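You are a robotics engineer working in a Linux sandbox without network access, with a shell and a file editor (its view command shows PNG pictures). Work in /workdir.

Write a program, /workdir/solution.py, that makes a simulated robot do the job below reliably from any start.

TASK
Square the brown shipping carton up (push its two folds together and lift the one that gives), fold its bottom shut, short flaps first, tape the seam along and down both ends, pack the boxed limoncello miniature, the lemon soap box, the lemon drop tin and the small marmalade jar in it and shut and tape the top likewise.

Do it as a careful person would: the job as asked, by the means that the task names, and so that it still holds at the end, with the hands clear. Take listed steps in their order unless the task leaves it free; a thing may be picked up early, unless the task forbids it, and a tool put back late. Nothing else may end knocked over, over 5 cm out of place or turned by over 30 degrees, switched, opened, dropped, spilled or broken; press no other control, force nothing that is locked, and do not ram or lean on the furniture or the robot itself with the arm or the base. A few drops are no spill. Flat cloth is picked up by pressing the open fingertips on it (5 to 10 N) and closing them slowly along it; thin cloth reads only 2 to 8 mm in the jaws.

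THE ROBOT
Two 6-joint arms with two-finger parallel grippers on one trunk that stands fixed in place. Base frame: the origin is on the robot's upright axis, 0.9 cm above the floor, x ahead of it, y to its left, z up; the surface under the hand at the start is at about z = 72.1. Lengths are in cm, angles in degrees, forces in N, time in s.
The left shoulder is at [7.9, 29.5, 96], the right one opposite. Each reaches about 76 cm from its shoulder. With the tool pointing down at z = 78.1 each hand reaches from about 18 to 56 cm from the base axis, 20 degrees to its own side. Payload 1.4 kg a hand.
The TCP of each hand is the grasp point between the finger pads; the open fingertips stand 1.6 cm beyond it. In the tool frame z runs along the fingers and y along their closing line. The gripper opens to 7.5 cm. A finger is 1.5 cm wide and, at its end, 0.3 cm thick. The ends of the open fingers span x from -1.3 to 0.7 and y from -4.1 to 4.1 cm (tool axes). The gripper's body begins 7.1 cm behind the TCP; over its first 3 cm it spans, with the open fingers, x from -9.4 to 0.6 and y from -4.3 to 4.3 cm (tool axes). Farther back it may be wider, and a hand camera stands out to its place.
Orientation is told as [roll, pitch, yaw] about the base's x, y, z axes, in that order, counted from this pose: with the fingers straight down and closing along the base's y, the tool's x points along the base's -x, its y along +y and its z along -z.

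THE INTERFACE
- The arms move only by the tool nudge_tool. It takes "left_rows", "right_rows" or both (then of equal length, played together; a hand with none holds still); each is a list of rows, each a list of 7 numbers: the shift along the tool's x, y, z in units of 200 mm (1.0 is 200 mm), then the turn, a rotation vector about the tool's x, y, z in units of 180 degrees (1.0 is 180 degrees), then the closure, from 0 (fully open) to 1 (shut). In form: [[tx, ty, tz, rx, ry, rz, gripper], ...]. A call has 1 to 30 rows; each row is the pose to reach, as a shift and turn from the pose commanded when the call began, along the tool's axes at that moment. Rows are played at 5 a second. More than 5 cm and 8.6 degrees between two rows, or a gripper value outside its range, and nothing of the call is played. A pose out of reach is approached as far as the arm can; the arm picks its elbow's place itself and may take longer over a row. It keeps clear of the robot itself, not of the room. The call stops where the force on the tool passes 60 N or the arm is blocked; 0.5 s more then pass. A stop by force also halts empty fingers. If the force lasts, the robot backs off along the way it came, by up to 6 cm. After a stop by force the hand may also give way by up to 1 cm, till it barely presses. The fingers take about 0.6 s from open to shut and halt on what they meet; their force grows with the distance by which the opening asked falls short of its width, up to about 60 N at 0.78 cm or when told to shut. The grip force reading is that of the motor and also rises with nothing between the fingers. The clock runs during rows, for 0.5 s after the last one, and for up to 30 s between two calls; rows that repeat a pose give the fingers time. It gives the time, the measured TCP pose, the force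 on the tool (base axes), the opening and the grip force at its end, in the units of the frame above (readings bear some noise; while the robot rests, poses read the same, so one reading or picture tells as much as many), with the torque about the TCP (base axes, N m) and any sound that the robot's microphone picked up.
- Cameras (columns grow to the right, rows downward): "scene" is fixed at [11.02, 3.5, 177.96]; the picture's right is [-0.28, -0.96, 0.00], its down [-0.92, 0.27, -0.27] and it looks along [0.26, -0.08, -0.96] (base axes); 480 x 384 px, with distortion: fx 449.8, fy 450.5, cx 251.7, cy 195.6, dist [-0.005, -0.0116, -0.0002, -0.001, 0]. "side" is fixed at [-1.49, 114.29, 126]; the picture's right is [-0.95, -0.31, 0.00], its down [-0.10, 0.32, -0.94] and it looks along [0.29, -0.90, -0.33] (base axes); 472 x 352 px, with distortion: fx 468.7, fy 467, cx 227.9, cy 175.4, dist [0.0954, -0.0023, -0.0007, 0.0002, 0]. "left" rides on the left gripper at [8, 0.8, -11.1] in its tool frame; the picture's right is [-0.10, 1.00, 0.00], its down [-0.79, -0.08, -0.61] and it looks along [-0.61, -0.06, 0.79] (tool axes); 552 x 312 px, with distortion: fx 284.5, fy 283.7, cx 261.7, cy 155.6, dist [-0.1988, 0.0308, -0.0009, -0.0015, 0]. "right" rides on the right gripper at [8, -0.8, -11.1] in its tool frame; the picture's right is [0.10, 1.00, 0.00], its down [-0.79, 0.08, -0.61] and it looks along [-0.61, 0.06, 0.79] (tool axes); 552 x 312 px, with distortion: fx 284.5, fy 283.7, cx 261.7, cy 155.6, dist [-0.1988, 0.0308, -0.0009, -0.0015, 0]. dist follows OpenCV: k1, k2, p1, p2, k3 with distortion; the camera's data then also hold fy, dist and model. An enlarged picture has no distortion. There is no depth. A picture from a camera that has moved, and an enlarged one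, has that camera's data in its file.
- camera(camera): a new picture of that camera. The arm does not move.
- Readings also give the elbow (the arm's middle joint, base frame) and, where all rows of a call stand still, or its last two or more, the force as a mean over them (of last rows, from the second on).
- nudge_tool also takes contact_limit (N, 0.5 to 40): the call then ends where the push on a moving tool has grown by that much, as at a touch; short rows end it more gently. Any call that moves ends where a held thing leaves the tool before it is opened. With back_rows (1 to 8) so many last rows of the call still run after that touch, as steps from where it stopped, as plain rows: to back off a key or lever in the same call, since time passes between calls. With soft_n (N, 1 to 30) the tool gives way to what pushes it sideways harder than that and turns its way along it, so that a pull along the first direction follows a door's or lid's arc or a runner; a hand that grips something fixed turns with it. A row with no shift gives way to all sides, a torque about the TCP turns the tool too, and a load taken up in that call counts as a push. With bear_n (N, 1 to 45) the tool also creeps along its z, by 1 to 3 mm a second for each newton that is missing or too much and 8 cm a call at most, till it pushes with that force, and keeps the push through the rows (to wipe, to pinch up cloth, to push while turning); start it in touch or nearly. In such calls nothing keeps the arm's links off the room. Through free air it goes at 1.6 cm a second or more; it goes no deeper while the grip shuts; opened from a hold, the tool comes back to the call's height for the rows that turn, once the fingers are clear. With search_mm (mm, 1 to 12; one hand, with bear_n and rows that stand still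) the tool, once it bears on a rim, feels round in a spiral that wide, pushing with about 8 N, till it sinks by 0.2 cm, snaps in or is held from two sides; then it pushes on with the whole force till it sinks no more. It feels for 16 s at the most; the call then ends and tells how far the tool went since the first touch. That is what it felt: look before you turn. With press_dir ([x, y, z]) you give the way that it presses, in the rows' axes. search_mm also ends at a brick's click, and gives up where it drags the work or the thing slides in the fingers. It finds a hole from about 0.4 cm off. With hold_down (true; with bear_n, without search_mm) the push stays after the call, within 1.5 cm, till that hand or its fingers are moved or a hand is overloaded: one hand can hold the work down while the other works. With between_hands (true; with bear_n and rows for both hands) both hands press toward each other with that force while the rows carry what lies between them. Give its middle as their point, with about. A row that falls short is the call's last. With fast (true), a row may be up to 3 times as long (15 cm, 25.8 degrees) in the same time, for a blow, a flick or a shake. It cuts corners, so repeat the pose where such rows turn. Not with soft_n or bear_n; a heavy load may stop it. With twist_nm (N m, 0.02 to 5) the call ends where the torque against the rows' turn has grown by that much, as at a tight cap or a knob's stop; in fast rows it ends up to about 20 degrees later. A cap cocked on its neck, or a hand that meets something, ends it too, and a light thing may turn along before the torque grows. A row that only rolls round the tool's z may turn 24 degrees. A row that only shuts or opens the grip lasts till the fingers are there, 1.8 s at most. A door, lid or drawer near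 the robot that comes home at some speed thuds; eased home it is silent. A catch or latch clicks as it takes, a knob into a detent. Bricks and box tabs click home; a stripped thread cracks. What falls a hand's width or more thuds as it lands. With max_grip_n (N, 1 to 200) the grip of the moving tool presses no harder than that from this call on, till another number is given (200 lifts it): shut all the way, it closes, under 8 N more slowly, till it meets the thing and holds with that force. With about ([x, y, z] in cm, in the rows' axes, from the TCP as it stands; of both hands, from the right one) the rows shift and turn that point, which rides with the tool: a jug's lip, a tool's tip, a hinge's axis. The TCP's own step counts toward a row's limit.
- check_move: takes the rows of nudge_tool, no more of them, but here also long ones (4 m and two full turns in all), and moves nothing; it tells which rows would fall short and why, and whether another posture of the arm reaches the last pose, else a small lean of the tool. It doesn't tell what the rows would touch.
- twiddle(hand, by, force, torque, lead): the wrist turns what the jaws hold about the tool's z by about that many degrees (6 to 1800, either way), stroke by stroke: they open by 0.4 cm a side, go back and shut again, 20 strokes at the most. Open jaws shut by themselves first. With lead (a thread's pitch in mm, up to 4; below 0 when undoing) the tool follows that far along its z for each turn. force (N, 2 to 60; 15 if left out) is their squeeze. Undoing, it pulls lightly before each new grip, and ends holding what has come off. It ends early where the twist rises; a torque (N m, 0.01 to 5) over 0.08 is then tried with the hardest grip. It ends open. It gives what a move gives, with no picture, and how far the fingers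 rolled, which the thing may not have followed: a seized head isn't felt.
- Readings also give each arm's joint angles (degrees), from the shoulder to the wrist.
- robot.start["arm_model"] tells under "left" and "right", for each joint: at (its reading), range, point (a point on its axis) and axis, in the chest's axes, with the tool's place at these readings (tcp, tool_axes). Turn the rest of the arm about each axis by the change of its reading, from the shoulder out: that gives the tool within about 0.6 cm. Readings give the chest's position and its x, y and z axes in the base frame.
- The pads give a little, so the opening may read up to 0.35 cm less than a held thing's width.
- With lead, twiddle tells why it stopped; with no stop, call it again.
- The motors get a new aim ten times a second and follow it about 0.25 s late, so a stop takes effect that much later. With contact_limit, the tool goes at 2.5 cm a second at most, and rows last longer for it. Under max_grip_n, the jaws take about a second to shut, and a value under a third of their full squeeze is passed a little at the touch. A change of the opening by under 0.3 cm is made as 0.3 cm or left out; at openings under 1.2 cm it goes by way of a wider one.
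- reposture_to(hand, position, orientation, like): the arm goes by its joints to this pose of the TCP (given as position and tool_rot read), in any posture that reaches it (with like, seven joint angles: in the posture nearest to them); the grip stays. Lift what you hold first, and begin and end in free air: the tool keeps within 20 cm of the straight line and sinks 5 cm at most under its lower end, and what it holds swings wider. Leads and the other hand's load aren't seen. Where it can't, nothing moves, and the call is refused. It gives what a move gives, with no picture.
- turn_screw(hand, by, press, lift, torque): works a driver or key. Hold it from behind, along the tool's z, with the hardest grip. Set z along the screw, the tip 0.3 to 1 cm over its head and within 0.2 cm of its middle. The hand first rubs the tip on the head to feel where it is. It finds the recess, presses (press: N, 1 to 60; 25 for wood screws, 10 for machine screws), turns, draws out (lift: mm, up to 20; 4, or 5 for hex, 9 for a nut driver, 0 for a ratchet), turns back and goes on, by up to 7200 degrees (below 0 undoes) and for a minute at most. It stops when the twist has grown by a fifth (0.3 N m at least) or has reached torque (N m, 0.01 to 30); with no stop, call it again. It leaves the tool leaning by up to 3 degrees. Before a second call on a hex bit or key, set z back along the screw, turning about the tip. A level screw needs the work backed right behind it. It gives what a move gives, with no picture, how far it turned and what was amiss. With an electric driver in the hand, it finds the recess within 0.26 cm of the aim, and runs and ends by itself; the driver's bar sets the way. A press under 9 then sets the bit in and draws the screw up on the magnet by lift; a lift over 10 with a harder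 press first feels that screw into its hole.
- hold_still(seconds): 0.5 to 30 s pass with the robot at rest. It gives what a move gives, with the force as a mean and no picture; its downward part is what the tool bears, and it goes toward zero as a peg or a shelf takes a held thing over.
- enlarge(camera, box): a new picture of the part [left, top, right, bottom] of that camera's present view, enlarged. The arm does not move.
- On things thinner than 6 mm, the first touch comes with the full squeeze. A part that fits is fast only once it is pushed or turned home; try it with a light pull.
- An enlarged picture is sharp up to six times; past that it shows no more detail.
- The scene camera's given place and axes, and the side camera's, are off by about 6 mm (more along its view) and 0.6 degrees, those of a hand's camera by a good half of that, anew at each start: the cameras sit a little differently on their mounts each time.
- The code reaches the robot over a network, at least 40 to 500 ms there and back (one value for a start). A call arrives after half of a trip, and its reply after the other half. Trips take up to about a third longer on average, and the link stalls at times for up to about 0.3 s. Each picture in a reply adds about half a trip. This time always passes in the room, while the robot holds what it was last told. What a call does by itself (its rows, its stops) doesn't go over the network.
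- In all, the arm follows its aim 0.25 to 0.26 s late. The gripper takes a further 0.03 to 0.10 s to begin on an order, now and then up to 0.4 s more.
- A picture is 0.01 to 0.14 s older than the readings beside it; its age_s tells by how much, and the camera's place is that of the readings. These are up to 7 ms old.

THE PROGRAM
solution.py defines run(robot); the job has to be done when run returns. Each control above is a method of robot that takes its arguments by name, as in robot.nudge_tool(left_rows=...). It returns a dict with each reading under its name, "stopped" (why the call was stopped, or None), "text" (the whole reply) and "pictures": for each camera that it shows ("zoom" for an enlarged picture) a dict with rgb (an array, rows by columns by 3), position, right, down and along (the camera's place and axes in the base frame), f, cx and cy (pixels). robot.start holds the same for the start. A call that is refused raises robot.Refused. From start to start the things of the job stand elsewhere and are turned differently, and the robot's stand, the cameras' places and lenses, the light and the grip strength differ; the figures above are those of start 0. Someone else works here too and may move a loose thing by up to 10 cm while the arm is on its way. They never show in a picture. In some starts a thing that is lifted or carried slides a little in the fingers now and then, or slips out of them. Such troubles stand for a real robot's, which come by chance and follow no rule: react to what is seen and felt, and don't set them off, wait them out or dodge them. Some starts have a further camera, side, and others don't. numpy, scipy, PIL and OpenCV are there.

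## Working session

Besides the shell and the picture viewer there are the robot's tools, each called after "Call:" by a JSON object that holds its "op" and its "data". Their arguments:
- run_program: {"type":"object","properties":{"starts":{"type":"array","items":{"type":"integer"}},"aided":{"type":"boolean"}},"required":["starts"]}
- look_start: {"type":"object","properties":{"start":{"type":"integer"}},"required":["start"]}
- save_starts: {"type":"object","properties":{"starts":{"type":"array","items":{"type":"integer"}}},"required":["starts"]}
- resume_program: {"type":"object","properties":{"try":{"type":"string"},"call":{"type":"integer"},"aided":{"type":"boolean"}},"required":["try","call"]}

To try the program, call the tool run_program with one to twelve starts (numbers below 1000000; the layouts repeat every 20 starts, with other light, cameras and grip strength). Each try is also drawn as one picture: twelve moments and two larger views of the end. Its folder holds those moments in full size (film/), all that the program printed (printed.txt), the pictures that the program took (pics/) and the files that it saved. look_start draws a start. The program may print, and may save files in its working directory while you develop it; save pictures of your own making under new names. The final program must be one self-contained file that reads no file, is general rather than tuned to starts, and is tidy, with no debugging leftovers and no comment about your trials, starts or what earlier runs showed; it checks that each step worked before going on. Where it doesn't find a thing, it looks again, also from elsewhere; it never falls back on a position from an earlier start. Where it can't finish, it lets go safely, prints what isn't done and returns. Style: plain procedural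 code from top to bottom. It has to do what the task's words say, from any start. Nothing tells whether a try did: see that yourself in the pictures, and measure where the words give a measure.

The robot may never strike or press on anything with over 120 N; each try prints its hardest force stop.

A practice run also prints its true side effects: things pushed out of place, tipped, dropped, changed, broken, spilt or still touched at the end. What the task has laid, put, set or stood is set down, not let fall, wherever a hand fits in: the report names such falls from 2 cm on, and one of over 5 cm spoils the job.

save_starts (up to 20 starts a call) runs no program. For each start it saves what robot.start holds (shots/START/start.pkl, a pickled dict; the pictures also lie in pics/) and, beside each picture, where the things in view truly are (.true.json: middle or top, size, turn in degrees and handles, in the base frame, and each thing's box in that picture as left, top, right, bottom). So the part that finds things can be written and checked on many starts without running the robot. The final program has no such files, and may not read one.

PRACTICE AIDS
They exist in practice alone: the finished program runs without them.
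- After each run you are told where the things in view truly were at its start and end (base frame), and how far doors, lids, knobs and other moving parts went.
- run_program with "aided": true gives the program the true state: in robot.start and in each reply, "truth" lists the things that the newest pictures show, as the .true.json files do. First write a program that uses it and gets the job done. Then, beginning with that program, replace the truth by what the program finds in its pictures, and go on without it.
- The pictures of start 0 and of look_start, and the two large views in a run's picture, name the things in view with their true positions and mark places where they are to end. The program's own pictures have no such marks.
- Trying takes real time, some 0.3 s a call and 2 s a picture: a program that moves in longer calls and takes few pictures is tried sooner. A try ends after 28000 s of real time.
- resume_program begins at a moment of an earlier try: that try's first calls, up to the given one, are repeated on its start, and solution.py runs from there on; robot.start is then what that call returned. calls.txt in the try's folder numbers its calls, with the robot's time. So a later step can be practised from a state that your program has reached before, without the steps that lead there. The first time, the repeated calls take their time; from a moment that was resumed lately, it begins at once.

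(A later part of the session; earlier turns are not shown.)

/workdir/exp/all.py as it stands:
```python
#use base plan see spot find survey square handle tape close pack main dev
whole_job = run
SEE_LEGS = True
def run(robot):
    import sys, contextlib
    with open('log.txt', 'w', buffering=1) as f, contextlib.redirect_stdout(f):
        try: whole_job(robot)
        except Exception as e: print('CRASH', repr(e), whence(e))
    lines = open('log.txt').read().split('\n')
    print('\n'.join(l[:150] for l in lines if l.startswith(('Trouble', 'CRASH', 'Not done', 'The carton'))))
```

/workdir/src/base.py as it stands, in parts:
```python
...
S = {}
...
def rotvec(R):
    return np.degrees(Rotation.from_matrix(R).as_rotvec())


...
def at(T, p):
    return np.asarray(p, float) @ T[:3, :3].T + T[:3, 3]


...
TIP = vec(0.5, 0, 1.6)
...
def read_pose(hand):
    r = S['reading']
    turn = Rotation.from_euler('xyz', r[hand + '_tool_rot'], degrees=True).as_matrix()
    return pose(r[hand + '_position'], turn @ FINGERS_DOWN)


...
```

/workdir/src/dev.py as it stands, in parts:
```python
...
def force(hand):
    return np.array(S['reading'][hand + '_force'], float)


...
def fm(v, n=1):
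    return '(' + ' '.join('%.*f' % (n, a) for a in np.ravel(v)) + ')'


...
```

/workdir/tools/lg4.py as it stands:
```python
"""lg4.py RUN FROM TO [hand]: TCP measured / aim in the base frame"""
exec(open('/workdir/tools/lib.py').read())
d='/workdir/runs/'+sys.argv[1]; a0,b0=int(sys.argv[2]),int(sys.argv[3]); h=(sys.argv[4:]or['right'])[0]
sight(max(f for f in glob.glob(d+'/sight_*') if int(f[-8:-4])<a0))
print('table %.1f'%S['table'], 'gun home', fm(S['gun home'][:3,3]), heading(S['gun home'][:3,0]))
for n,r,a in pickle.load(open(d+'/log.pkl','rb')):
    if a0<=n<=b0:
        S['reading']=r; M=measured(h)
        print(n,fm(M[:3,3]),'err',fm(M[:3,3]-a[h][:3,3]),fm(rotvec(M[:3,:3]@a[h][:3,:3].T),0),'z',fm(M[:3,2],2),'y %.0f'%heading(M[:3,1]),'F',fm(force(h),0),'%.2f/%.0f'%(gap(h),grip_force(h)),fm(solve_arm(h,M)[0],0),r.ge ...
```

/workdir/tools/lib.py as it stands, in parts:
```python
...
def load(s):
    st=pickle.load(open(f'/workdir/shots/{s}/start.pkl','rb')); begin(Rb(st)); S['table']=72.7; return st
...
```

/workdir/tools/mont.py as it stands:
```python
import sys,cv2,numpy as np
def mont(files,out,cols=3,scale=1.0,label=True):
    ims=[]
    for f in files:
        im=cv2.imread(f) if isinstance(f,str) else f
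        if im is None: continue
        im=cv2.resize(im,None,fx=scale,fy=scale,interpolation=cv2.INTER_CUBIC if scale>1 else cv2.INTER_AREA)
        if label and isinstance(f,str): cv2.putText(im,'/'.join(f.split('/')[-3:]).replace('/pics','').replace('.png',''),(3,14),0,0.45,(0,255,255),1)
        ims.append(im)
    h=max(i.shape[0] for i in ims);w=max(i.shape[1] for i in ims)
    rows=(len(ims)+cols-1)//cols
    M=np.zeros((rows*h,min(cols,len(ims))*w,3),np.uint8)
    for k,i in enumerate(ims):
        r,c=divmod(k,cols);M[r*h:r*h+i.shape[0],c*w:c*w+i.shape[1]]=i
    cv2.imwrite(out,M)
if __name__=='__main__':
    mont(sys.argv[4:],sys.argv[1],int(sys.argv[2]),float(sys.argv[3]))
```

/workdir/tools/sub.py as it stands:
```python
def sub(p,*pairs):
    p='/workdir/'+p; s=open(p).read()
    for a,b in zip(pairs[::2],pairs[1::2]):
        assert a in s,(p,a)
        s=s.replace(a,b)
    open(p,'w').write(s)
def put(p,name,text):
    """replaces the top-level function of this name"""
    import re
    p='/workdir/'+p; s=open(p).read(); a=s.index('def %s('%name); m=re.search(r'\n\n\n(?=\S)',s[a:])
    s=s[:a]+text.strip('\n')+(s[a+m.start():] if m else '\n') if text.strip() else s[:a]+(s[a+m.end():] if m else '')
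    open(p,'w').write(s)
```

```bash
cd /workdir; sed -n '1,/^def push_folds/p' src/square.py; head -12 runs/116_start149/log.txt | cut -c1-260;  head -12 runs/116_start142/log.txt | cut -c1-260
```

```text
# ---------------------------------------------------------------- squaring the carton

FLAT_OUTLINE = outline((-LENGTH / 2, -HEIGHT / 2 - FLAP), (LENGTH / 2 + WIDTH, HEIGHT / 2 + FLAP))
FLAT_GYRATION, PIN_FORCE = 11, 12


def bench_frame():
    """The pose, on the bench, of the middle of the wall that the carton lies on."""
    C = S['carton'] @ pose((-WIDTH / 2 * math.cos(math.radians(S['angle'])), 0, 0))
    return pose(on_bench(C[:3, 3]), C[:3, :3])


def opened(C, angle):
    return C @ pose(fold_place(angle, WIDTH / 2) - (LENGTH / 2, 0, -BOARD)), angle, {}


def fold_place(angle, reach=WIDTH):
    """A point of the wall that rises as the carton opens."""
    return vec(LENGTH / 2 + reach * math.cos(math.radians(angle)), 0, reach * math.sin(math.radians(angle)))


def pushers(lean):
    """Hand rotations in which the flank of the closed fingers faces a fold, with their tips leaning so far along x."""
    return np.array([rot((1, 0, 0), spin) @ rot((0, -1, 0), lean) @ down(yaw) for spin in range(-30, 51, 5) for yaw in (90, -90)])


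def rocked(T, C, degrees):
    return turned(T, at(T, TIP), C[:3, 1], degrees)


def edgewise(turns, flattest):
    """Those of the hand rotations in which the fingertips can press on level card; laid flat on it, they would catch in it."""
    return turns[np.abs(turns[:, 2, 1]) < flattest]


def pinning():
    """Tool poses, as seen from the carton, that pin its lower flap."""
    turns = edgewise(slanted(range(0, 91, 10), range(30, 61, 5), range(-110, 111, 10)), 0.72)
    return placed([(1, -11, 0.3), (-2, -11, 0.3)], turns).reshape(-1, 1, 4, 4)


def squaring_hands(C):
    """How well the hands can square the carton here, and their rotations: to stop the left fold, push the right one, pin a flap."""
    jobs = (('left', placed([(-11, -1, 0), (-13.2, -1, 0)], pushers(15)), (24, 0, -7), ()),
            ('right', placed([(25, -1, 0.5), (27.8, -1, 0), fold_place(45), fold_place(90)], pushers(-4)), (-24, 0, 0), ()),
            ('left', pinning(), (0, 0, -PIN_FORCE), (28, 50, 135)))
    merit, turns = [], []
    for hand, paths, push, angles in jobs:
        bonus = np.linalg.norm(push) / 3 * (utmost(hand, C @ paths[:, 0], (C[:3, :3] @ push, TIP))[1] - 1)
        boxes = boxes_but('carton') + [box for angle in angles for box in panels(*opened(C, angle)).values()]
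        bonus -= np.abs(paths[:, 0, 2, 0] + 0.3) * (not angles)
        k, best = choose(hand, C @ paths, bonus, 1.5, opening=0.1, boxes=boxes, touching=True, partner=False)
        merit.append(best)
        turns.append(paths[k, 0, :3, :3])
    return merit, turns


def squaring_place(now):
    """The best place to square the carton at, and how much better it is than the present one."""
    places = np.vstack([now, grid_of(np.arange(38, 56, 2), np.arange(-34, 1, 2), np.arange(-134, -79, 6))])
    needed = np.vstack([FLAT_OUTLINE, (-13, -1, 0.5), (29, -2, 0.5), *[(-16, y, 5) for y in range(-12, 13, 4)]])
    room = room_for(bench_pose(places), needed, 5 + 0.9 * np.maximum(needed[:, 0] - LENGTH / 2, 0), 'carton')
    merit = np.minimum(room, 2.5) + 2 * np.minimum(room - 1, 0) - np.linalg.norm((places - (46, -15, -118)) / (4, 12, 12), axis=1)
    merit[0] -= 9 * (abs(now[2] + 107) > 32)
    tried = [(merit[k] + np.minimum(squaring_hands(bench_pose(places[k]))[0], 2).sum(), k) for k in [0, *np.argsort(-merit)[:60]]]
    if S.get('verbose'): print('   squaring place', fm(places[max(tried)[1]], 0), '%.1f room %.1f; now' % (max(tried)[0], room[max(tried)[1]]), fm(now, 0), '%.1f' % tried[0][0])  #dev
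    return places[max(tried)[1]], max(tried)[0] - tried[0][0]


def drags(now, goal):
    """The carton's way to the goal, or to a station on a clear way there, and paths for fingertips that drag it by its top."""
    detours = np.random.default_rng(0).normal(size=(600, 3)) * np.linspace(0, 1, 600)[:, None]
    stations = (now + goal) / 2 + detours * (6, 6, 12)
    ways = np.concatenate([np.linspace(now, stations, 8)[1:], np.linspace(stations, goal, 8)[1:-1]])
    room = room_for(bench_pose(ways), FLAT_OUTLINE, 14, 'carton')
    k = np.argmax(np.minimum(room, 1).sum(0) - 2 * np.linalg.norm(detours, axis=1) ** 0.5)
    way = bench_pose(np.linspace(now, goal if k == 0 and abs(goal[2] - now[2]) < 60 else stations[k], 7))
    spots, paths, bonus = grid_of((-8, -2, 4, 10, 15), (-9, -3, 3, 9), 0.8), {}, {}
    turns = gripping(slanted(range(0, 360, 20), (10, 20, 30, 40, 50), range(0, 360, 20)), -UP)
    for hand in HANDS:
        aside = SIDE[hand] * (spots - (3, 0, 0)) @ way[3, 1, :3]
        paths[hand] = np.concatenate([placed([at(C, p) for C in way], turns) for p in spots[aside > 3]])
        bonus[hand] = np.repeat(aside[aside > 3] / 8, len(turns)) - paths[hand][:, 0, 2, 2]
    settings = {'opening': 0.1, 'touching': True, 'boxes': boxes_but('carton')}
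    return way, {hand: path for hand, path in choose_pair(paths, bonus, 3, **settings).items() if merits(hand, path[None], **settings) > 1}


def flat_distance(A, B):
    """How far the flat carton's outline moves between two poses."""
    return np.linalg.norm(at(A, FLAT_OUTLINE) - at(B, FLAT_OUTLINE)) / math.sqrt(len(FLAT_OUTLINE))


def edge_push(now, goal):
    """The carton's way under the push at its edge that takes it nearest to the goal, and the path for a fingertip that pushes so."""
    middle, pushes, plans = FLAT_OUTLINE.mean(0), [], []
    for spot, slant, length in itertools.product(FLAT_OUTLINE - middle, (-25, 0, 25), (2, 4, 7, 11, 16, 22)):
        inward = -np.sign(spot) * (np.abs(spot) > np.ptp(FLAT_OUTLINE, axis=0) / 2 - 0.1)
        if inward @ inward == 1:
            push = rot(UP, slant) @ inward
            spin = np.cross(spot, push) / FLAT_GYRATION ** 2
            step = length / 6 / np.linalg.norm(push + np.cross(spin, spot))
            stride = placed(middle + step * push, from_rotvec(np.degrees(step * spin)), middle)
            way = bench_pose(now) @ np.array([np.linalg.matrix_power(stride, k) for k in range(7)])
            points = np.array([on_bench(at(C, middle + spot - inward * (0.3 if k else 3))) for k, C in enumerate(way)])
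            room = np.min([room_for(way, FLAT_OUTLINE, 14, 'carton'), points @ S['edge'][0] - S['edge'][1], box_distance(points + 9 * UP, PLATE) - 5], 0)
            pushes.append((np.minimum(room, 1).sum() - flat_distance(way[-1], bench_pose(goal)), way, points, way[3, :3, :3] @ inward))
    turns = slanted(range(0, 360, 30), (0, 15, 30, 45), range(0, 360, 30))
    for gain, way, points, push in sorted(pushes, key=lambda plan: -plan[0]):
        if any(plan[0] > gain + 2.5 for plan in plans):
            break
        paths = placed(points, gripping(turns[np.abs(turns[:, :, 2] @ push) < 0.35], push))
        for hand in HANDS:
            k, merit = choose(hand, paths, -paths[:, 0, 2, 2], 2, opening=0.1, touching=True, partner=False, boxes=boxes_but('carton'))
            plans.append((gain + merit, way, {hand: paths[k]}))
    return max(plans, key=lambda plan: plan[0])[1:]


def feel_along(paths, newtons):
    """The closed fingers go down till they bear on what is under them, and pull along their paths."""
    for hand in paths:
        travel(hand, eased(hand, shifted(paths[hand][0], 4 * UP)), 0.1)
    pulls, rises = dict.fromkeys(paths, np.zeros(3)), dict.fromkeys(paths, 0.5)
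    for k in (0, 0, 0, 1, 1, 2, 3, 4, 5, 6, 6, 6):
        move(speed=5, **{hand: pressing(hand, shifted(path[k], rises[hand] * UP), (pulls[hand] - newtons * UP, TIP)) for hand, path in paths.items()})
        for hand, path in paths.items():
            short = at(path[k], TIP) - at(measured(hand), TIP)
            pulls[hand], rises[hand] = np.clip(pulls[hand] + short * (1.3, 1.3, 0), -9, 9), max(-short[2] - 0.4 * (k == 0), -2.5)
    move(speed=8, **{hand: [measured(hand), eased(hand, shifted(measured(hand), 5 * UP))] for hand in paths})


def place_flat_carton(tolerance):
    """Slides the flat carton till it lies about as well for squaring as it can; if it doesn't follow a drag, it is pushed."""
    dragging = True
    dragging = not globals().get('BY_EDGE')  #dev
    for attempt in range(10):
        C = bench_frame()
        now = vec(*C[:2, 3], wrap(heading(C[:3, 0]) + 110) - 110)
        goal, gain = squaring_place(now)
        if gain < tolerance + attempt / 6:
            break
        way, paths = drags(now, goal) if dragging else edge_push(now, goal)
        print('   drag' if dragging else '   edge', *paths, fm([*way[-1][:2, 3], heading(way[-1][:3, 0])], 0))  #dev
        if paths:
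            feel_along(paths, 8 if dragging else 3)
            note_carton(*opened(way[-1], FLAT_ANGLE))
            see_flat_carton(on_bench(S['carton'][:3, 3]), 22)
        progress = flat_distance(C, bench_pose(goal)) - flat_distance(bench_frame(), bench_pose(goal))
        dragging ^= bool(progress < 0.25 * flat_distance(C, way[-1]))


def tip_distance():
    return np.linalg.norm(at(measured('left'), TIP) - at(measured('right'), TIP))


def push_folds(newtons):
   squaring place (44 -12 -110) 5.7 room 1.2; now (29 -11 -11) -57.9
   drag left right (34 -11 -64)
   squaring place (44 -12 -110) 5.7 room 1.2; now (33 -10 -60) -25.9
   drag left right (44 -12 -110)
   [34] stopped in row 7 (left hand): the force on the tool passed its limit at 60 N (the readings are from after the stop); the commanded pose is now the measured one
Trouble: a hand met something
   FAILED [34] play:370 < move:391 < feel_along:1327 < place_flat_carton:1347 < get_ready:2412
   bearings left (2.3 2.4)
   squaring place (44 -12 -110) 5.7 room 1.2; now (33 -10 -61) -24.3
   drag left right (44 -12 -110)
   check every row is in reach
   squaring place (44 -12 -110) 5.7 room 1.2; now (43 -13 -114) 1.7
   seek gun right 0.77 (38.9 -70.2 72.9) -4 0.0 6
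   squaring place (46 -28 -116) 6.2 room 3.1; now (36 -29 -95) -6.0
   drag left right (46 -28 -116)
   [24] stopped in row 3 (left hand): the arm was blocked (hand on something outside); the commanded pose is now the measured one
Trouble: a hand met something
   FAILED [24] play:370 < move:391 < feel_along:1327 < place_flat_carton:1347 < get_ready:2412
   bearings left (1.2 3.7)
   squaring place (40 -24 -128) 3.8 room 2.0; now (40 -30 -95) -7.6
   drag left right (35 -26 -126)
   squaring place (40 -24 -128) 3.8 room 2.0; now (27 -29 -95) -29.4
   edge right (29 -24 -117)
   squaring place (40 -24 -128) 3.8 room 2.0; now (29 -21 -117) -20.8
```

```bash
cd /workdir; for d in runs/107_* runs/110_* runs/116_*; do echo -n "${d:14}: "; grep "   tape " $d/log.txt | awk '{printf "%s/%s/%s%s ", $2,$3,$4,($7>6.3?"*":"")}'; done; echo; python3 tools/lg4.py 116_start149 30 35 left | cut -c1-220; python3 tools/lg4.py 116_start142 14 25 left | cut -c1-220
```

```text
103: 4/10/3 4/9/3 107: 4/9/3 3/10/3 108: 109: 4/9/3 4/9/3 110: 4/9/3 5/9/3 112: 5/9/3 4/9/2 113: 4/9/2 4/10/2 114: 4/9/3 3/9/3 115: 4/9/3 3/9/3 116: 4/9/2 3/0/0 4/9/1 5/9/3 117: 4/9/3 118: 120: 4/10/3 5/9/2 121: 4/10/3 5/9/3 122: 124: 5/9/3 5/9/3 125: 4/10/3 4/9/3 126: 4/9/3 5/9/3 128: 4/9/2 4/9/2 130: 4/9/3 3/9/3 131: 4/9/3 5/9/3 135: 4/9/3 4/9/3 137: 4/9/3 138: 5/9/3 5/9/3 142: 143: 4/9/3 5/9/3 147: 148: 4/9/3 5/9/2 149: 4/9/3 4/10/2 152: 4/9/3 4/9/3 153: 4/9/3 5/9/2 154: 4/9/2 4/9/3 155: 4/9/3 156: 4/9/3 4/9/3 157: 4/9/3 5/9/3 159: 3/0/0 3/9/3 3/0/0 4/9/3 Traceback (most recent call last):
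  File "/workdir/tools/lg4.py", line 4, in <module>
    sight(max(f for f in glob.glob(d+'/sight_*') if int(f[-8:-4])<a0))
          ~~~^^^^^^^^^^^^^^^^^^^^^^^^^^^^^^^^^^^^^^^^^^^^^^^^^^^^^^^^
ValueError: max() iterable argument is empty
Traceback (most recent call last):
  File "/workdir/tools/lg4.py", line 4, in <module>
    sight(max(f for f in glob.glob(d+'/sight_*') if int(f[-8:-4])<a0))
          ~~~^^^^^^^^^^^^^^^^^^^^^^^^^^^^^^^^^^^^^^^^^^^^^^^^^^^^^^^^
ValueError: max() iterable argument is empty
```

```bash
cd /workdir; cat > tools/lg8.py <<'E'
"""lg8.py RUN FROM TO hand: raw tip place, aim offset, force, joints"""
exec(open('/workdir/tools/lib.py').read())
h=sys.argv[4]
for n,r,a in pickle.load(open('/workdir/runs/'+sys.argv[1]+'/log.pkl','rb')):
    if int(sys.argv[2])<=n<=int(sys.argv[3]):
        S['reading']=r; M=read_pose(h)
        print(n,'tip',fm(at(M,TIP)),'aim',fm(at(a[h],TIP)-at(M,TIP)),'rot',fm(rotvec(a[h][:3,:3]@M[:3,:3].T),0),'z',fm(M[:3,2],2),'y',fm(M[:3,1],2),'F',fm(force(h),0),'q',fm(r[h+'_joint angles'],0))
E
python3 tools/lg8.py 116_start149 28 35 left; python3 tools/lg8.py 116_start142 14 25 left; grep -c "hand met" runs/1[01]*/log.txt | grep -v ":0"
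```

```text
29 tip (36.5 0.9 78.7) aim (-0.3 0.1 -0.6) rot (1 0 -1) z (0.39 -0.33 -0.86) y (0.55 -0.66 0.51) F (0 0 1) q (53 25 0 130 -5 96 -88)
30 tip (36.5 0.9 78.7) aim (-0.3 0.1 -0.6) rot (1 0 -1) z (0.39 -0.33 -0.86) y (0.55 -0.66 0.51) F (-0 0 1) q (53 25 0 130 -5 96 -88)
31 tip (33.9 3.3 72.5) aim (-0.8 0.6 -1.3) rot (1 2 -0) z (0.29 -0.26 -0.92) y (0.59 -0.71 0.38) F (-1 1 8) q (53 34 0 132 -8 95 -87)
32 tip (34.1 3.3 72.4) aim (1.3 -2.6 -1.7) rot (-6 -1 -2) z (0.32 -0.24 -0.92) y (0.58 -0.72 0.39) F (-18 11 32) q (54 34 0 132 -9 97 -87)
33 tip (34.2 3.3 72.5) aim (3.2 -5.5 0.5) rot (-13 -4 -3) z (0.35 -0.22 -0.91) y (0.57 -0.72 0.40) F (-22 13 32) q (55 35 0 132 -9 99 -87)
34 tip (34.1 3.9 72.5) aim (8.4 -9.1 2.8) rot (-22 -14 -4) z (0.26 -0.15 -0.95) y (0.60 -0.75 0.28) F (-3 -2 5) q (54 35 0 126 3 97 -88)
14 tip (33.8 -21.0 78.4) aim (-0.2 0.3 -0.7) rot (1 0 -1) z (0.26 -0.44 -0.86) y (0.28 -0.82 0.51) F (0 -0 1) q (67 52 0 82 16 94 -93)
15 tip (33.8 -21.0 78.4) aim (-0.2 0.3 -0.7) rot (1 0 -0) z (0.26 -0.44 -0.86) y (0.28 -0.82 0.51) F (1 0 0) q (67 52 0 82 16 94 -93)
16 tip (32.3 -18.8 73.5) aim (-1.4 2.4 -4.6) rot (5 3 -0) z (0.20 -0.36 -0.91) y (0.30 -0.86 0.41) F (-4 8 11) q (68 56 0 83 17 93 -93)
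17 tip (32.5 -18.8 73.5) aim (-0.5 0.0 -4.5) rot (-1 2 -1) z (0.22 -0.36 -0.91) y (0.30 -0.86 0.41) F (-9 14 20) q (68 56 0 83 17 94 -93)
18 tip (32.6 -18.8 73.6) aim (0.3 -2.3 -2.7) rot (-6 -0 -2) z (0.22 -0.36 -0.91) y (0.30 -0.86 0.41) F (-10 15 18) q (68 56 0 83 17 94 -93)
19 tip (32.9 -18.8 73.5) aim (2.8 -4.2 -0.6) rot (-11 -5 -2) z (0.18 -0.35 -0.92) y (0.30 -0.87 0.39) F (-15 20 22) q (67 56 0 80 20 92 -94)
20 tip (33.2 -18.7 73.6) aim (5.2 -4.2 1.1) rot (-13 -9 1) z (0.18 -0.35 -0.92) y (0.30 -0.87 0.39) F (-13 9 18) q (66 56 0 80 20 91 -94)
21 tip (33.4 -18.7 73.5) aim (7.3 -4.0 1.5) rot (-13 -13 2) z (0.11 -0.35 -0.93) y (0.31 -0.88 0.37) F (-21 17 20) q (65 57 0 77 24 87 -95)
22 tip (33.6 -18.6 73.3) aim (9.2 -3.8 1.5) rot (-14 -17 3) z (0.04 -0.34 -0.94) y (0.32 -0.89 0.33) F (-22 19 23) q (63 59 0 73 29 84 -96)
23 tip (33.8 -18.6 73.2) aim (11.1 -3.7 1.4) rot (-14 -20 4) z (-0.02 -0.34 -0.94) y (0.33 -0.89 0.31) F (-22 16 25) q (62 60 0 69 33 80 -98)
24 tip (32.9 -18.4 73.3) aim (14.1 -3.7 1.0) rot (-14 -28 5) z (-0.15 -0.33 -0.93) y (0.35 -0.90 0.26) F (-1 -0 -1) q (60 63 0 63 42 73 -98)
runs/107_start115/log.txt:1
runs/110_start122/log.txt:5
runs/110_start137/log.txt:2
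runs/116_start142/log.txt:1
runs/116_start149/log.txt:1
```

```bash
cd /workdir; python3 - <<'E'
import glob,pickle,re,numpy as np
for d in sorted(glob.glob('runs/110_*')+glob.glob('runs/116_*')+glob.glob('runs/107_*')):
    t=open(d+'/log.txt').read(); m=re.search('CHECKPOINT 1 call (\d+)',t)
    if not m: continue
    n1=int(m.group(1)); log=pickle.load(open(d+'/log.pkl','rb'))
    f=[(max(np.linalg.norm(r[h+'_force']) for h in ('left','right')),n) for n,r,a in log if n<n1]
    g=[(max(np.linalg.norm(r[h+'_force']) for h in ('left','right')),n) for n,r,a in log if n>=n1]
    pre=t[:m.start()]
    print(d[-3:],'d%d e%d'%(pre.count('   drag'),pre.count('   edge')),'%.0f'%max(f)[0],'n>36:',sum(x>36 for x,_ in f),'later %.0f@%d'%max(g),end=' | ')
E
grep -n "def gripping" -A8 src/*.py; grep -n "def pressing" -A14 src/base.py
```

```text
103 d1 e0 13 n>36: 0 later 27@1078 | 107 d1 e0 13 n>36: 0 later 27@419 | 108 d2 e1 22 n>36: 0 later 27@729 | 109 d2 e0 13 n>36: 0 later 27@1024 | 110 d2 e0 19 n>36: 0 later 26@1068 | 112 d2 e1 18 n>36: 0 later 25@233 | 113 d0 e0 11 n>36: 0 later 31@156 | 114 d1 e0 29 n>36: 0 later 27@382 | 115 d0 e0 8 n>36: 0 later 28@405 | 116 d2 e0 14 n>36: 0 later 28@1186 | 117 d3 e0 14 n>36: 0 later 28@1180 | 118 d2 e1 19 n>36: 0 later 28@156 | 120 d1 e0 13 n>36: 0 later 27@970 | 121 d1 e2 17 n>36: 0 later 25@1016 | 122 d2 e0 16 n>36: 0 later 24@124 | 124 d1 e0 15 n>36: 0 later 28@429 | 125 d1 e0 16 n>36: 0 later 27@1109 | 126 d1 e0 18 n>36: 0 later 28@392 | 128 d2 e0 14 n>36: 0 later 28@987 | 130 d3 e0 15 n>36: 0 later 26@452 | 131 d0 e0 8 n>36: 0 later 28@1167 | 135 d0 e0 6 n>36: 0 later 27@411 | 137 d1 e2 14 n>36: 0 later 36@900 | 138 d2 e1 24 n>36: 0 later 28@1239 | 142 d3 e2 37 n>36: 2 later 25@259 | 143 d1 e0 27 n>36: 0 later 28@1092 | 147 d1 e0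 12 n>36: 0 later 23@144 | 148 d3 e0 22 n>36: 0 later 27@1119 | 149 d3 e0 41 n>36: 2 later 28@1148 | 152 d1 e0 18 n>36: 0 later 29@170 | 153 d1 e0 15 n>36: 0 later 27@953 | 154 d1 e0 17 n>36: 0 later 27@374 | 155 d0 e0 5 n>36: 0 later 26@388 | 156 d2 e0 15 n>36: 0 later 27@414 | 157 d4 e0 17 n>36: 0 later 28@1057 | 159 d1 e0 18 n>36: 0 later 27@545 | src/handle.py:194:def gripping(turns, push):
src/handle.py-195-    """Those of the hand rotations in which the pads, and not the smooth edge of the fingers, meet what is pushed this way."""
src/handle.py-196-    return turns[np.abs(turns[:, :, 0] @ push + 0.17) < 0.25]
src/handle.py-197-
src/handle.py-198-
src/handle.py-199-def lay_carton():
src/handle.py-200-    """Fingertips clasp the end walls off their middle and lift; the carton swings with the left hand and is lowered on to its side."""
src/handle.py-201-    K = S['carton']
src/handle.py-202-    goal = resting(K @ pose(R=rot((1, 0, 0), -90)) @ pose((0, -2, 0)))
290:def pressing(hand, T, *pushes):
291-    return utmost(hand, T, *pushes)[0]
292-
293-
294-def note(reply):
295-    """Keeps the readings of a reply."""
296-    if 'left_position' in reply:
297-        S['reading'] = reply
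298-    S['heard'] = S.get('heard', '') + str(reply.get('heard') or '')
299-    return reply
300-
301-
302-def read_pose(hand):
303-    r = S['reading']
304-    turn = Rotation.from_euler('xyz', r[hand + '_tool_rot'], degrees=True).as_matrix()<stdin>:3: SyntaxWarning: invalid escape sequence '\d'
```

```bash
cd /workdir; python3 - <<'E'
exec(open('tools/sub.py').read())
sub('src/square.py','''and pull along their paths."""''','''and pull along their paths unless they jam."""''',
'''-0.4 * (k == 0), -2.5)
'''.replace('-0.4','- 0.4'),'''- 0.4 * (k == 0), -2.5)
        if max(np.linalg.norm(S['reading'][hand + '_force']) for hand in paths) > 31:
            break
''')
E
grep -n "reading" tools/dry.py | cut -c1-200; python3 tools/build.py exp/all.py; timeout 500 python3 tools/dry.py 2 | tail -12 | cut -c1-200
```

```text
(39 -22 -54) 5.4/25 (39 -22 -54) 5.4/25 (39 -22 -54) 5.4/25 (39 -21 -50) 1.0/17 (39 -21 -50) 1.0/17 2 73s 673 lay_carton.r(0.1,6) bend.r(0.2,28) 
```

Call:
{"op": "run_program", "data": {"starts": [160,161,162,163,164,165,166,167,169,170,171,178], "aided": true}}

```text
start 160: the program ran to its end; ended at 1454 s after 629 calls; force stops 0; side effects: none; picture: runs/121_start160/film.png
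truly, at the start (base frame, cm): brown shipping carton middle [35.2, -8.7, 72.3], turned -103.0 degrees; boxed limoncello miniature middle [48.3, 17.9, 74.9], turned -18.0 degrees; brown shipping carton inside top [30.9, -7.7, 80.0], turned -103.0 degrees; lemon soap box middle [45.3, 10.3, 74.5], turned -18.0 degrees; lemon drop tin middle [47.3, 29.1, 74.5], turned -21.0 degrees; small marmalade jar middle [56.5, 25.5, 75.1], turned -21.0 degrees; brown shipping carton left bottom flap middle [27.8, -3.3, 72.9], turned to 0.0 degrees (shut 90.0, open 0.0); brown shipping carton front bottom flap middle [26.6, -6.6, 72.3], turned to 0.0 degrees (shut 90.0, open 0.0); brown shipping carton left wall middle [36.0, -5.3, 72.9], turned to 2.0 degrees (shut 90.0, open 0.0); brown shipping carton back bottom flap middle [23.1, -21.2, 73.2], turned to 0.0 degrees (shut 90.0, open 0.0); brown shipping carton back wall middle [31.7, -23.3, 73.2], turned to 178.0 degrees (shut 90.0, open 0.0); brown shipping carton left top flap middle [44.3, -7.3, 72.9], turned to 0.0 degrees (shut 90.0, open 0.0); brown shipping carton front top flap middle [43.9, -10.8, 72.3], turned to 0.0 degrees (shut 90.0, open 0.0); terracotta tile middle [41.7, 62.7, 72.6], turned -98.0 degrees; brown shipping carton back top flap middle [40.4, -25.4, 73.2], turned to 0.0 degrees (shut 90.0, open 0.0); folded blue t-shirt middle [60.8, 58.9, 77.3], turned -98.0 degrees
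truly, at the end (base frame, cm): brown shipping carton middle [38.6, -20.2, 84.8], turned -43.0 degrees; boxed limoncello miniature middle [48.3, 17.9, 74.9], turned -18.0 degrees; brown shipping carton inside top [43.8, -14.6, 89.2], turned -43.0 degrees; lemon soap box middle [45.3, 10.3, 74.5], turned -18.0 degrees; lemon drop tin middle [47.3, 29.1, 74.5], turned -21.0 degrees; small marmalade jar middle [56.5, 25.5, 75.1], turned -21.0 degrees; brown shipping carton front bottom flap middle [41.2, -17.5, 89.8], turned to 90.3 degrees (shut 90.0, open 0.0); brown shipping carton right bottom flap middle [49.5, -19.8, 89.4], turned to 90.0 degrees (shut 90.0, open 0.0); brown shipping carton left bottom flap middle [38.5, -9.9, 89.4], turned to 90.0 degrees (shut 90.0, open 0.0); brown shipping carton back bottom flap middle [46.9, -12.2, 89.8], turned to 90.3 degrees (shut 90.0, open 0.0); brown shipping carton right wall middle [52.2, -22.5, 84.8], turned to 87.6 degrees (shut 90.0, open 0.0)
truly, parts that move: brown shipping carton left bottom flap turns from 90 (shut) to 0 (open) degrees: 0 at the start, -0.7 to 151.9 on the way, 90 at the end; brown shipping carton front bottom flap turns from 90 (shut) to 0 (open) degrees: 0 at the start, -3.5 to 90.3 on the way, 90.3 at the end; brown shipping carton left wall turns from 90 (shut) to 0 (open) degrees: 2 at the start, 2 to 135 on the way, 87.6 at the end; brown shipping carton back bottom flap turns from 90 (shut) to 0 (open) degrees: 0 at the start, -3.4 to 90.3 on the way, 90.3 at the end; brown shipping carton back wall turns from 90 (shut) to 0 (open) degrees: 178 at the start, 45 to 178 on the way, 92.4 at the end; brown shipping carton left top flap turns from 90 (shut) to 0 (open) degrees: 0 at the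 start, 0 to 0 on the way, 0 at the end; brown shipping carton front top flap turns from 90 (shut) to 0 (open) degrees: 0 at the start, -2.8 to 8.2 on the way, 0.9 at the end; brown shipping carton back top flap turns from 90 (shut) to 0 (open) degrees: 0 at the start, 0 to 5.1 on the way, 3.1 at the end
Trouble: a thing slipped out of the right hand
Trouble: the tape gun lies on the wrong face
Not done: tape the bottom, pack the goods, fold the top shut, tape the top, put the tape gun back

start 161: the program ran to its end; ended at 2088 s after 1081 calls; force stops 0; side effects: none; picture: runs/121_start161/film.png
truly, at the start (base frame, cm): brown shipping carton middle [41.6, -38.1, 73.7], turned -108.0 degrees; boxed limoncello miniature middle [50.9, -1.6, 76.3], turned 24.0 degrees; brown shipping carton inside top [37.3, -36.7, 81.4], turned -108.0 degrees; lemon soap box middle [54.2, -10.1, 75.9], turned 24.0 degrees; lemon drop tin middle [42.3, 7.2, 75.9], turned 21.0 degrees; small marmalade jar middle [51.4, 10.7, 76.3], turned 21.0 degrees; brown shipping carton left bottom flap middle [34.6, -32.1, 74.3], turned to 0.0 degrees (shut 90.0, open 0.0); brown shipping carton left wall middle [42.7, -34.7, 74.3], turned to 2.0 degrees (shut 90.0, open 0.0); brown shipping carton front bottom flap middle [33.1, -35.3, 73.7], turned to 0.0 degrees (shut 90.0, open 0.0); brown shipping carton left top flap middle [50.8, -37.4, 74.3], turned to 0.0 degrees (shut 90.0, open 0.0); brown shipping carton front top flap middle [50.0, -40.8, 73.7], turned to 0.0 degrees (shut 90.0, open 0.0); brown shipping carton back bottom flap middle [28.5, -49.5, 74.6], turned to 0.0 degrees (shut 90.0, open 0.0); brown shipping carton back wall middle [36.9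, -52.3, 74.6], turned to 178.0 degrees (shut 90.0, open 0.0); brown shipping carton back top flap middle [45.4, -55.1, 74.6], turned to 0.0 degrees (shut 90.0, open 0.0); terracotta tile middle [55.4, 40.3, 73.9], turned -101.0 degrees; blue tape gun middle [39.2, -73.0, 76.4], turned 7.0 degrees
truly, at the end (base frame, cm): brown shipping carton middle [45.9, -17.6, 78.7], turned -52.0 degrees; boxed limoncello miniature middle [42.4, -17.2, 76.2], turned 130.0 degrees; brown shipping carton inside top [39.8, -22.3, 74.3], turned -52.0 degrees; lemon soap box middle [35.5, -18.8, 75.8], turned -53.0 degrees; lemon drop tin middle [35.8, -18.9, 79.0], turned 174.0 degrees; small marmalade jar middle [39.8, -24.4, 76.0], turned 38.0 degrees; brown shipping carton back top flap middle [36.9, -24.8, 83.8], turned to 90.3 degrees (shut 90.0, open 0.0); brown shipping carton right top flap middle [44.3, -28.2, 83.4], turned to 90.0 degrees (shut 90.0, open 0.0); brown shipping carton back wall middle [33.9, -27.1, 78.7], turned to 91.0 degrees (shut 90.0, open 0.0); brown shipping carton front top flap middle [42.9, -19.9, 83.8], turned to 90.3 degrees (shut 90.0, open 0.0); brown shipping carton left top flap middle [35.4, -16.5, 83.4], turned to 90.0 degrees (shut 90.0, open 0.0)
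truly, parts that move: brown shipping carton left bottom flap turns from 90 (shut) to 0 (open) degrees: 0 at the start, -0.2 to 160.5 on the way, 89.7 at the end; brown shipping carton left wall turns from 90 (shut) to 0 (open) degrees: 2 at the start, 2 to 135 on the way, 89 at the end; brown shipping carton front bottom flap turns from 90 (shut) to 0 (open) degrees: 0 at the start, -5.1 to 90.3 on the way, 90 at the end; brown shipping carton left top flap turns from 90 (shut) to 0 (open) degrees: 0 at the start, -53.7 to 109.2 on the way, 90 at the end; brown shipping carton front top flap turns from 90 (shut) to 0 (open) degrees: 0 at the start, -2.2 to 90.3 on the way, 90.3 at the end; brown shipping carton back bottom flap turns from 90 (shut) to 0 (open) degrees: 0 at the start, -5.6 to 90.3 on the way, 90 at the end; brown shipping carton back wall turns from 90 (shut) to 0 (open) degrees: 178 at the start, 45 to 178 on the way, 91 at the end; brown shipping carton back top flap turns from 90 (shut) to 0 (open) degrees: 0 at the start, -6.3 to 90.3 on the way, 90.3 at the end
[ WARN:0@2916.121] global loadsave.cpp:1063 imwrite_ Unsupported depth image for selected encoder is fallbacked to CV_8U.
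The carton is packed, and taped at both ends.

start 162: the program ran to its end; ended at 673 s after 229 calls; force stops 0; side effects: none; picture: runs/121_start162/film.png
truly, at the start (base frame, cm): brown shipping carton middle [34.8, -30.2, 72.5], turned -95.0 degrees; boxed limoncello miniature middle [58.3, -7.5, 75.1], turned 59.0 degrees; brown shipping carton inside top [30.3, -29.8, 80.2], turned -95.0 degrees; lemon soap box middle [64.9, -11.9, 74.7], turned 59.0 degrees; lemon drop tin middle [47.7, -5.9, 74.6], turned 56.0 degrees; small marmalade jar middle [52.9, 1.8, 75.1], turned 56.0 degrees; brown shipping carton left bottom flap middle [26.6, -25.9, 73.2], turned to 0.0 degrees (shut 90.0, open 0.0); terracotta tile middle [54.9, 40.3, 72.8], turned 78.0 degrees; brown shipping carton front bottom flap middle [25.9, -29.4, 72.5], turned to 0.0 degrees (shut 90.0, open 0.0); brown shipping carton left wall middle [35.1, -26.7, 73.2], turned to 2.0 degrees (shut 90.0, open 0.0); brown shipping carton back bottom flap middle [24.6, -44.3, 73.4], turned to 0.0 degrees (shut 90.0, open 0.0); brown shipping carton back wall middle [33.5, -45.1, 73.4], turned to 178.0 degrees (shut 90.0, open 0.0); brown shipping carton left top flap middle [43.5, -27.4, 73.2], turned to 0.0 degrees (shut 90.0, open 0.0); brown shipping carton front top flap middle [43.6, -30.9, 72.5], turned to 0.0 degrees (shut 90.0, open 0.0); brown shipping carton back top flap middle [42.3, -45.9, 73.4], turned to 0.0 degrees (shut 90.0, open 0.0); folded blue t-shirt middle [73.7, 35.1, 77.5], turned -102.0 degrees
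truly, at the end (base frame, cm): brown shipping carton middle [45.6, -27.3, 72.5], turned -115.0 degrees; boxed limoncello miniature middle [58.3, -7.5, 75.1], turned 59.0 degrees; brown shipping carton inside top [41.5, -25.4, 80.2], turned -115.0 degrees; lemon soap box middle [64.9, -11.9, 74.7], turned 59.0 degrees; lemon drop tin middle [47.7, -5.9, 74.6], turned 56.0 degrees; small marmalade jar middle [52.9, 1.8, 75.1], turned 56.0 degrees
truly, parts that move: brown shipping carton left bottom flap turns from 90 (shut) to 0 (open) degrees: 0 at the start, 0 to 0.4 on the way, 0.4 at the end; brown shipping carton front bottom flap turns from 90 (shut) to 0 (open) degrees: 0 at the start, 0 to 0 on the way, -0 at the end; brown shipping carton left wall turns from 90 (shut) to 0 (open) degrees: 2 at the start, 2 to 2 on the way, 2 at the end; brown shipping carton back bottom flap turns from 90 (shut) to 0 (open) degrees: 0 at the start, 0 to 0 on the way, 0 at the end; brown shipping carton back wall turns from 90 (shut) to 0 (open) degrees: 178 at the start, 178 to 178 on the way, 178 at the end; brown shipping carton left top flap turns from 90 (shut) to 0 (open) degrees: 0 at the start, 0 to 0 on the way, 0 at the end; brown shipping carton front top flap turns from 90 (shut) to 0 (open) degrees: 0 at the start, 0 to 0 on the way, 0 at the end; brown shipping carton back top flap turns from 90 (shut) to 0 (open) degrees: 0 at the start, 0 to 0.6 on the way, 0.5 at the end
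Trouble: the gun is not to be seen
Trouble: the gun is not to be seen
Trouble: the gun is not to be seen
Trouble: the gun is not to be seen
Trouble: the gun is not to be seen
Not done: find the things, square the carton, fold the bottom shut, tape the bottom, pack the goods, fold the top shut, tape the top, put the tape gun

start 163: the program ran to its end; ended at 3087 s after 1727 calls; force stops 0; side effects: none; picture: runs/121_start163/film.png
truly, at the start (base frame, cm): brown shipping carton middle [37.4, -17.9, 73.1], turned -74.0 degrees; boxed limoncello miniature middle [49.3, 16.1, 75.5], turned -150.0 degrees; brown shipping carton inside top [33.1, -19.1, 80.7], turned -74.0 degrees; lemon soap box middle [45.3, 24.0, 75.1], turned -150.0 degrees; lemon drop tin middle [58.5, 8.6, 75.2], turned -153.0 degrees; small marmalade jar middle [50.0, 4.2, 75.7], turned -153.0 degrees; order board middle [50.2, 14.3, 73.3], turned -153.0 degrees; brown shipping carton left bottom flap middle [28.2, -16.8, 73.7], turned to 0.0 degrees (shut 90.0, open 0.0); brown shipping carton front bottom flap middle [28.8, -20.3, 73.1], turned to 0.0 degrees (shut 90.0, open 0.0); brown shipping carton left wall middle [36.4, -14.5, 73.7], turned to 2.0 degrees (shut 90.0, open 0.0); brown shipping carton left top flap middle [44.6, -12.1, 73.7], turned to 0.0 degrees (shut 90.0, open 0.0); brown shipping carton front top flap middle [45.9, -15.4, 73.1], turned to 0.0 degrees (shut 90.0, open 0.0); brown shipping carton back bottom flap middle [33.0, -34.7, 74.0], turned to 0.0 degrees (shut 90.0, open 0.0); brown shipping carton back wall middle [41.5, -32.3, 74.0], turned to 178.0 degrees (shut 90.0, open 0.0); brown shipping carton back top flap middle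 [50.0, -29.8, 74.0], turned to 0.0 degrees (shut 90.0, open 0.0)
truly, at the end (base frame, cm): brown shipping carton middle [53.2, -10.5, 78.1], turned -45.0 degrees; boxed limoncello miniature middle [49.7, -11.3, 75.3], turned 141.0 degrees; brown shipping carton inside top [47.8, -15.9, 73.7], turned -45.0 degrees; lemon soap box middle [43.1, -13.3, 75.0], turned 131.0 degrees; lemon drop tin middle [43.4, -13.5, 77.9], turned -137.0 degrees; small marmalade jar middle [53.6, -21.7, 75.6], turned -144.0 degrees; brown shipping carton back top flap middle [42.8, -20.8, 87.0], turned to 11.1 degrees (shut 90.0, open 0.0)
truly, parts that move: brown shipping carton left bottom flap turns from 90 (shut) to 0 (open) degrees: 0 at the start, -0.2 to 154.4 on the way, 89.7 at the end; brown shipping carton front bottom flap turns from 90 (shut) to 0 (open) degrees: 0 at the start, -3.8 to 90.3 on the way, 90 at the end; brown shipping carton left wall turns from 90 (shut) to 0 (open) degrees: 2 at the start, 2 to 135 on the way, 89.9 at the end; brown shipping carton left top flap turns from 90 (shut) to 0 (open) degrees: 0 at the start, -51.1 to 104.8 on the way, 81 at the end; brown shipping carton front top flap turns from 90 (shut) to 0 (open) degrees: 0 at the start, -3.4 to 49.9 on the way, 17.9 at the end; brown shipping carton back bottom flap turns from 90 (shut) to 0 (open) degrees: 0 at the start, -4.1 to 90.3 on the way, 90 at the end; brown shipping carton back wall turns from 90 (shut) to 0 (open) degrees: 178 at the start, 45 to 178 on the way, 90.1 at the end; brown shipping carton back top flap turns from 90 (shut) to 0 (open) degrees: 0 at the start, -5.6 to 23.2 on the way, 11.1 at the end
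[ WARN:0@2597.641] global loadsave.cpp:1063 imwrite_ Unsupported depth image for selected encoder is fallbacked to CV_8U.
Trouble: the long top flaps do not stay folded
Trouble: the long top flaps do not stay folded
Trouble: the long top flaps do not stay folded
Trouble: the long top flaps do not stay folded
Trouble: the long top flaps do not stay folded
Not done: fold the top shut, tape the top, put the tape gun back

start 164: the program ran to its end; ended at 2428 s after 1065 calls; force stops 0; side effects: none; picture: runs/121_start164/film.png
truly, at the start (base frame, cm): brown shipping carton middle [44.4, -10.2, 73.2], turned -69.0 degrees; boxed limoncello miniature middle [47.5, 25.9, 75.8], turned 169.0 degrees; brown shipping carton inside top [40.2, -11.8, 80.9], turned -69.0 degrees; lemon soap box middle [49.3, 33.6, 75.4], turned 169.0 degrees; lemon drop tin middle [49.8, 15.3, 75.4], turned 166.0 degrees; small marmalade jar middle [40.5, 17.5, 75.8], turned 166.0 degrees; brown shipping carton left bottom flap middle [35.2, -10.1, 73.8], turned to 0.0 degrees (shut 90.0, open 0.0); brown shipping carton front bottom flap middle [36.1, -13.5, 73.2], turned to 0.0 degrees (shut 90.0, open 0.0); brown shipping carton left wall middle [43.1, -6.9, 73.8], turned to 2.0 degrees (shut 90.0, open 0.0); terracotta tile middle [30.7, 65.3, 73.4], turned -77.0 degrees; brown shipping carton back bottom flap middle [41.6, -27.4, 74.1], turned to 0.0 degrees (shut 90.0, open 0.0); brown shipping carton left top flap middle [51.0, -3.8, 73.8], turned to 0.0 degrees (shut 90.0, open 0.0); brown shipping carton front top flap middle [52.6, -7.0, 73.2], turned to 0.0 degrees (shut 90.0, open 0.0); brown shipping carton back wall middle [49.8, -24.2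, 74.1], turned to 178.0 degrees (shut 90.0, open 0.0); folded blue t-shirt middle [49.8, 68.9, 78.2], turned -77.0 degrees; brown shipping carton back top flap middle [58.1, -20.9, 74.1], turned to 0.0 degrees (shut 90.0, open 0.0)
truly, at the end (base frame, cm): brown shipping carton middle [53.8, -6.4, 78.2], turned -43.0 degrees; boxed limoncello miniature middle [50.6, -6.7, 75.7], turned 139.0 degrees; brown shipping carton inside top [48.6, -12.0, 73.8], turned -43.0 degrees; lemon soap box middle [44.1, -9.9, 75.3], turned 146.0 degrees; lemon drop tin middle [44.6, -9.7, 78.3], turned -28.0 degrees; small marmalade jar middle [49.7, -14.1, 75.5], turned -1.0 degrees
truly, parts that move: brown shipping carton left bottom flap turns from 90 (shut) to 0 (open) degrees: 0 at the start, -0.2 to 157 on the way, 89.7 at the end; brown shipping carton front bottom flap turns from 90 (shut) to 0 (open) degrees: 0 at the start, -5.4 to 90.3 on the way, 90 at the end; brown shipping carton left wall turns from 90 (shut) to 0 (open) degrees: 2 at the start, 2 to 135 on the way, 87.5 at the end; brown shipping carton back bottom flap turns from 90 (shut) to 0 (open) degrees: 0 at the start, -6 to 90.3 on the way, 90 at the end; brown shipping carton left top flap turns from 90 (shut) to 0 (open) degrees: 0 at the start, -55.7 to 108.3 on the way, 90 at the end; brown shipping carton front top flap turns from 90 (shut) to 0 (open) degrees: 0 at the start, -3 to 90.3 on the way, 90.3 at the end; brown shipping carton back wall turns from 90 (shut) to 0 (open) degrees: 178 at the start, 45 to 178 on the way, 92.5 at the end; brown shipping carton back top flap turns from 90 (shut) to 0 (open) degrees: 0 at the start, -7.1 to 90.3 on the way, 90.3 at the end
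[ WARN:0@2798.018] global loadsave.cpp:1063 imwrite_ Unsupported depth image for selected encoder is fallbacked to CV_8U.
The carton is packed, and taped at both ends.

start 165: the program ran to its end; ended at 2342 s after 1093 calls; force stops 0; side effects: none; picture: runs/121_start165/film.png
truly, at the start (base frame, cm): brown shipping carton middle [37.1, -18.7, 72.6], turned -70.0 degrees; boxed limoncello miniature middle [50.4, 20.4, 75.1], turned -143.0 degrees; brown shipping carton inside top [32.9, -20.2, 80.2], turned -70.0 degrees; lemon soap box middle [45.8, 27.2, 74.7], turned -143.0 degrees; lemon drop tin middle [59.7, 14.4, 74.6], turned -146.0 degrees; small marmalade jar middle [52.6, 9.6, 75.2], turned -146.0 degrees; terracotta tile middle [44.6, 61.1, 72.8], turned -98.0 degrees; brown shipping carton left bottom flap middle [27.9, -18.3, 73.2], turned to 0.0 degrees (shut 90.0, open 0.0); brown shipping carton left wall middle [35.9, -15.4, 73.2], turned to 2.0 degrees (shut 90.0, open 0.0); brown shipping carton front bottom flap middle [28.8, -21.7, 72.6], turned to 0.0 degrees (shut 90.0, open 0.0); brown shipping carton left top flap middle [43.9, -12.5, 73.2], turned to 0.0 degrees (shut 90.0, open 0.0); brown shipping carton front top flap middle [45.5, -15.6, 72.6], turned to 0.0 degrees (shut 90.0, open 0.0); folded blue t-shirt middle [63.7, 57.4, 77.5], turned -98.0 degrees; folded blue t-shirt middle [63.7, 56.9, 75.5], turned -97.0 degrees; brown shipping carton back bottom flap middle [33.9, -35.8, 73.5], turned to 0.0 degrees (shut 90.0, open 0.0); brown shipping carton back wall middle [42.3, -32.8, 73.5], turned to 178.0 degrees (shut 90.0, open 0.0)
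truly, at the end (base frame, cm): brown shipping carton middle [53.8, -6.5, 77.6], turned -42.0 degrees; boxed limoncello miniature middle [50.3, -7.2, 74.9], turned -44.0 degrees; brown shipping carton inside top [48.7, -12.2, 73.2], turned -42.0 degrees; lemon soap box middle [43.8, -9.7, 74.6], turned 135.0 degrees; lemon drop tin middle [44.4, -9.8, 77.5], turned 62.0 degrees; small marmalade jar middle [48.7, -13.9, 74.8], turned -153.0 degrees
truly, parts that move: brown shipping carton left bottom flap turns from 90 (shut) to 0 (open) degrees: 0 at the start, 0 to 156.3 on the way, 89.7 at the end; brown shipping carton left wall turns from 90 (shut) to 0 (open) degrees: 2 at the start, 2 to 135 on the way, 88.8 at the end; brown shipping carton front bottom flap turns from 90 (shut) to 0 (open) degrees: 0 at the start, -2.6 to 90.3 on the way, 90 at the end; brown shipping carton left top flap turns from 90 (shut) to 0 (open) degrees: 0 at the start, -48.5 to 115.4 on the way, 90 at the end; brown shipping carton front top flap turns from 90 (shut) to 0 (open) degrees: 0 at the start, -2.8 to 90.3 on the way, 90.3 at the end; brown shipping carton back bottom flap turns from 90 (shut) to 0 (open) degrees: 0 at the start, -3.1 to 90.3 on the way, 90 at the end; brown shipping carton back wall turns from 90 (shut) to 0 (open) degrees: 178 at the start, 45 to 178 on the way, 91.2 at the end; brown shipping carton back top flap turns from 90 (shut) to 0 (open) degrees: 0 at the start, -4.2 to 90.3 on the way, 90.3 at the end
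[ WARN:0@2591.465] global loadsave.cpp:1063 imwrite_ Unsupported depth image for selected encoder is fallbacked to CV_8U.
Trouble: a thing slipped out of the right hand
The carton is packed, and taped at both ends.

start 166: the program ran to its end; ended at 2075 s after 1008 calls; force stops 0; side effects: none; picture: runs/121_start166/film.png
truly, at the start (base frame, cm): brown shipping carton middle [39.4, -16.5, 72.9], turned -81.0 degrees; boxed limoncello miniature middle [44.5, 16.3, 75.5], turned -146.0 degrees; brown shipping carton inside top [35.0, -17.1, 80.6], turned -81.0 degrees; lemon soap box middle [39.8, 23.9, 75.1], turned -146.0 degrees; lemon drop tin middle [54.1, 9.4, 74.9], turned -149.0 degrees; small marmalade jar middle [46.3, 4.6, 75.7], turned -149.0 degrees; brown shipping carton left bottom flap middle [30.4, -14.3, 73.6], turned to 0.0 degrees (shut 90.0, open 0.0); brown shipping carton front bottom flap middle [30.6, -17.8, 72.9], turned to 0.0 degrees (shut 90.0, open 0.0); brown shipping carton left wall middle [38.8, -13.0, 73.6], turned to 2.0 degrees (shut 90.0, open 0.0); brown shipping carton left top flap middle [47.2, -11.7, 73.6], turned to 0.0 degrees (shut 90.0, open 0.0); brown shipping carton back bottom flap middle [32.9, -32.6, 73.8], turned to 0.0 degrees (shut 90.0, open 0.0); brown shipping carton front top flap middle [48.1, -15.1, 72.9], turned to 0.0 degrees (shut 90.0, open 0.0); brown shipping carton back wall middle [41.6, -31.3, 73.8], turned to 178.0 degrees (shut 90.0, open 0.0); terracotta tile middle [45.5, 58.8, 73.2], turned -92.0 degrees; brown shipping carton back top flap middle [50.4, -29.9, 73.8], turned to 0.0 degrees (shut 90.0, open 0.0); order board middle [45.6, 14.5, 73.1],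 turned -149.0 degrees
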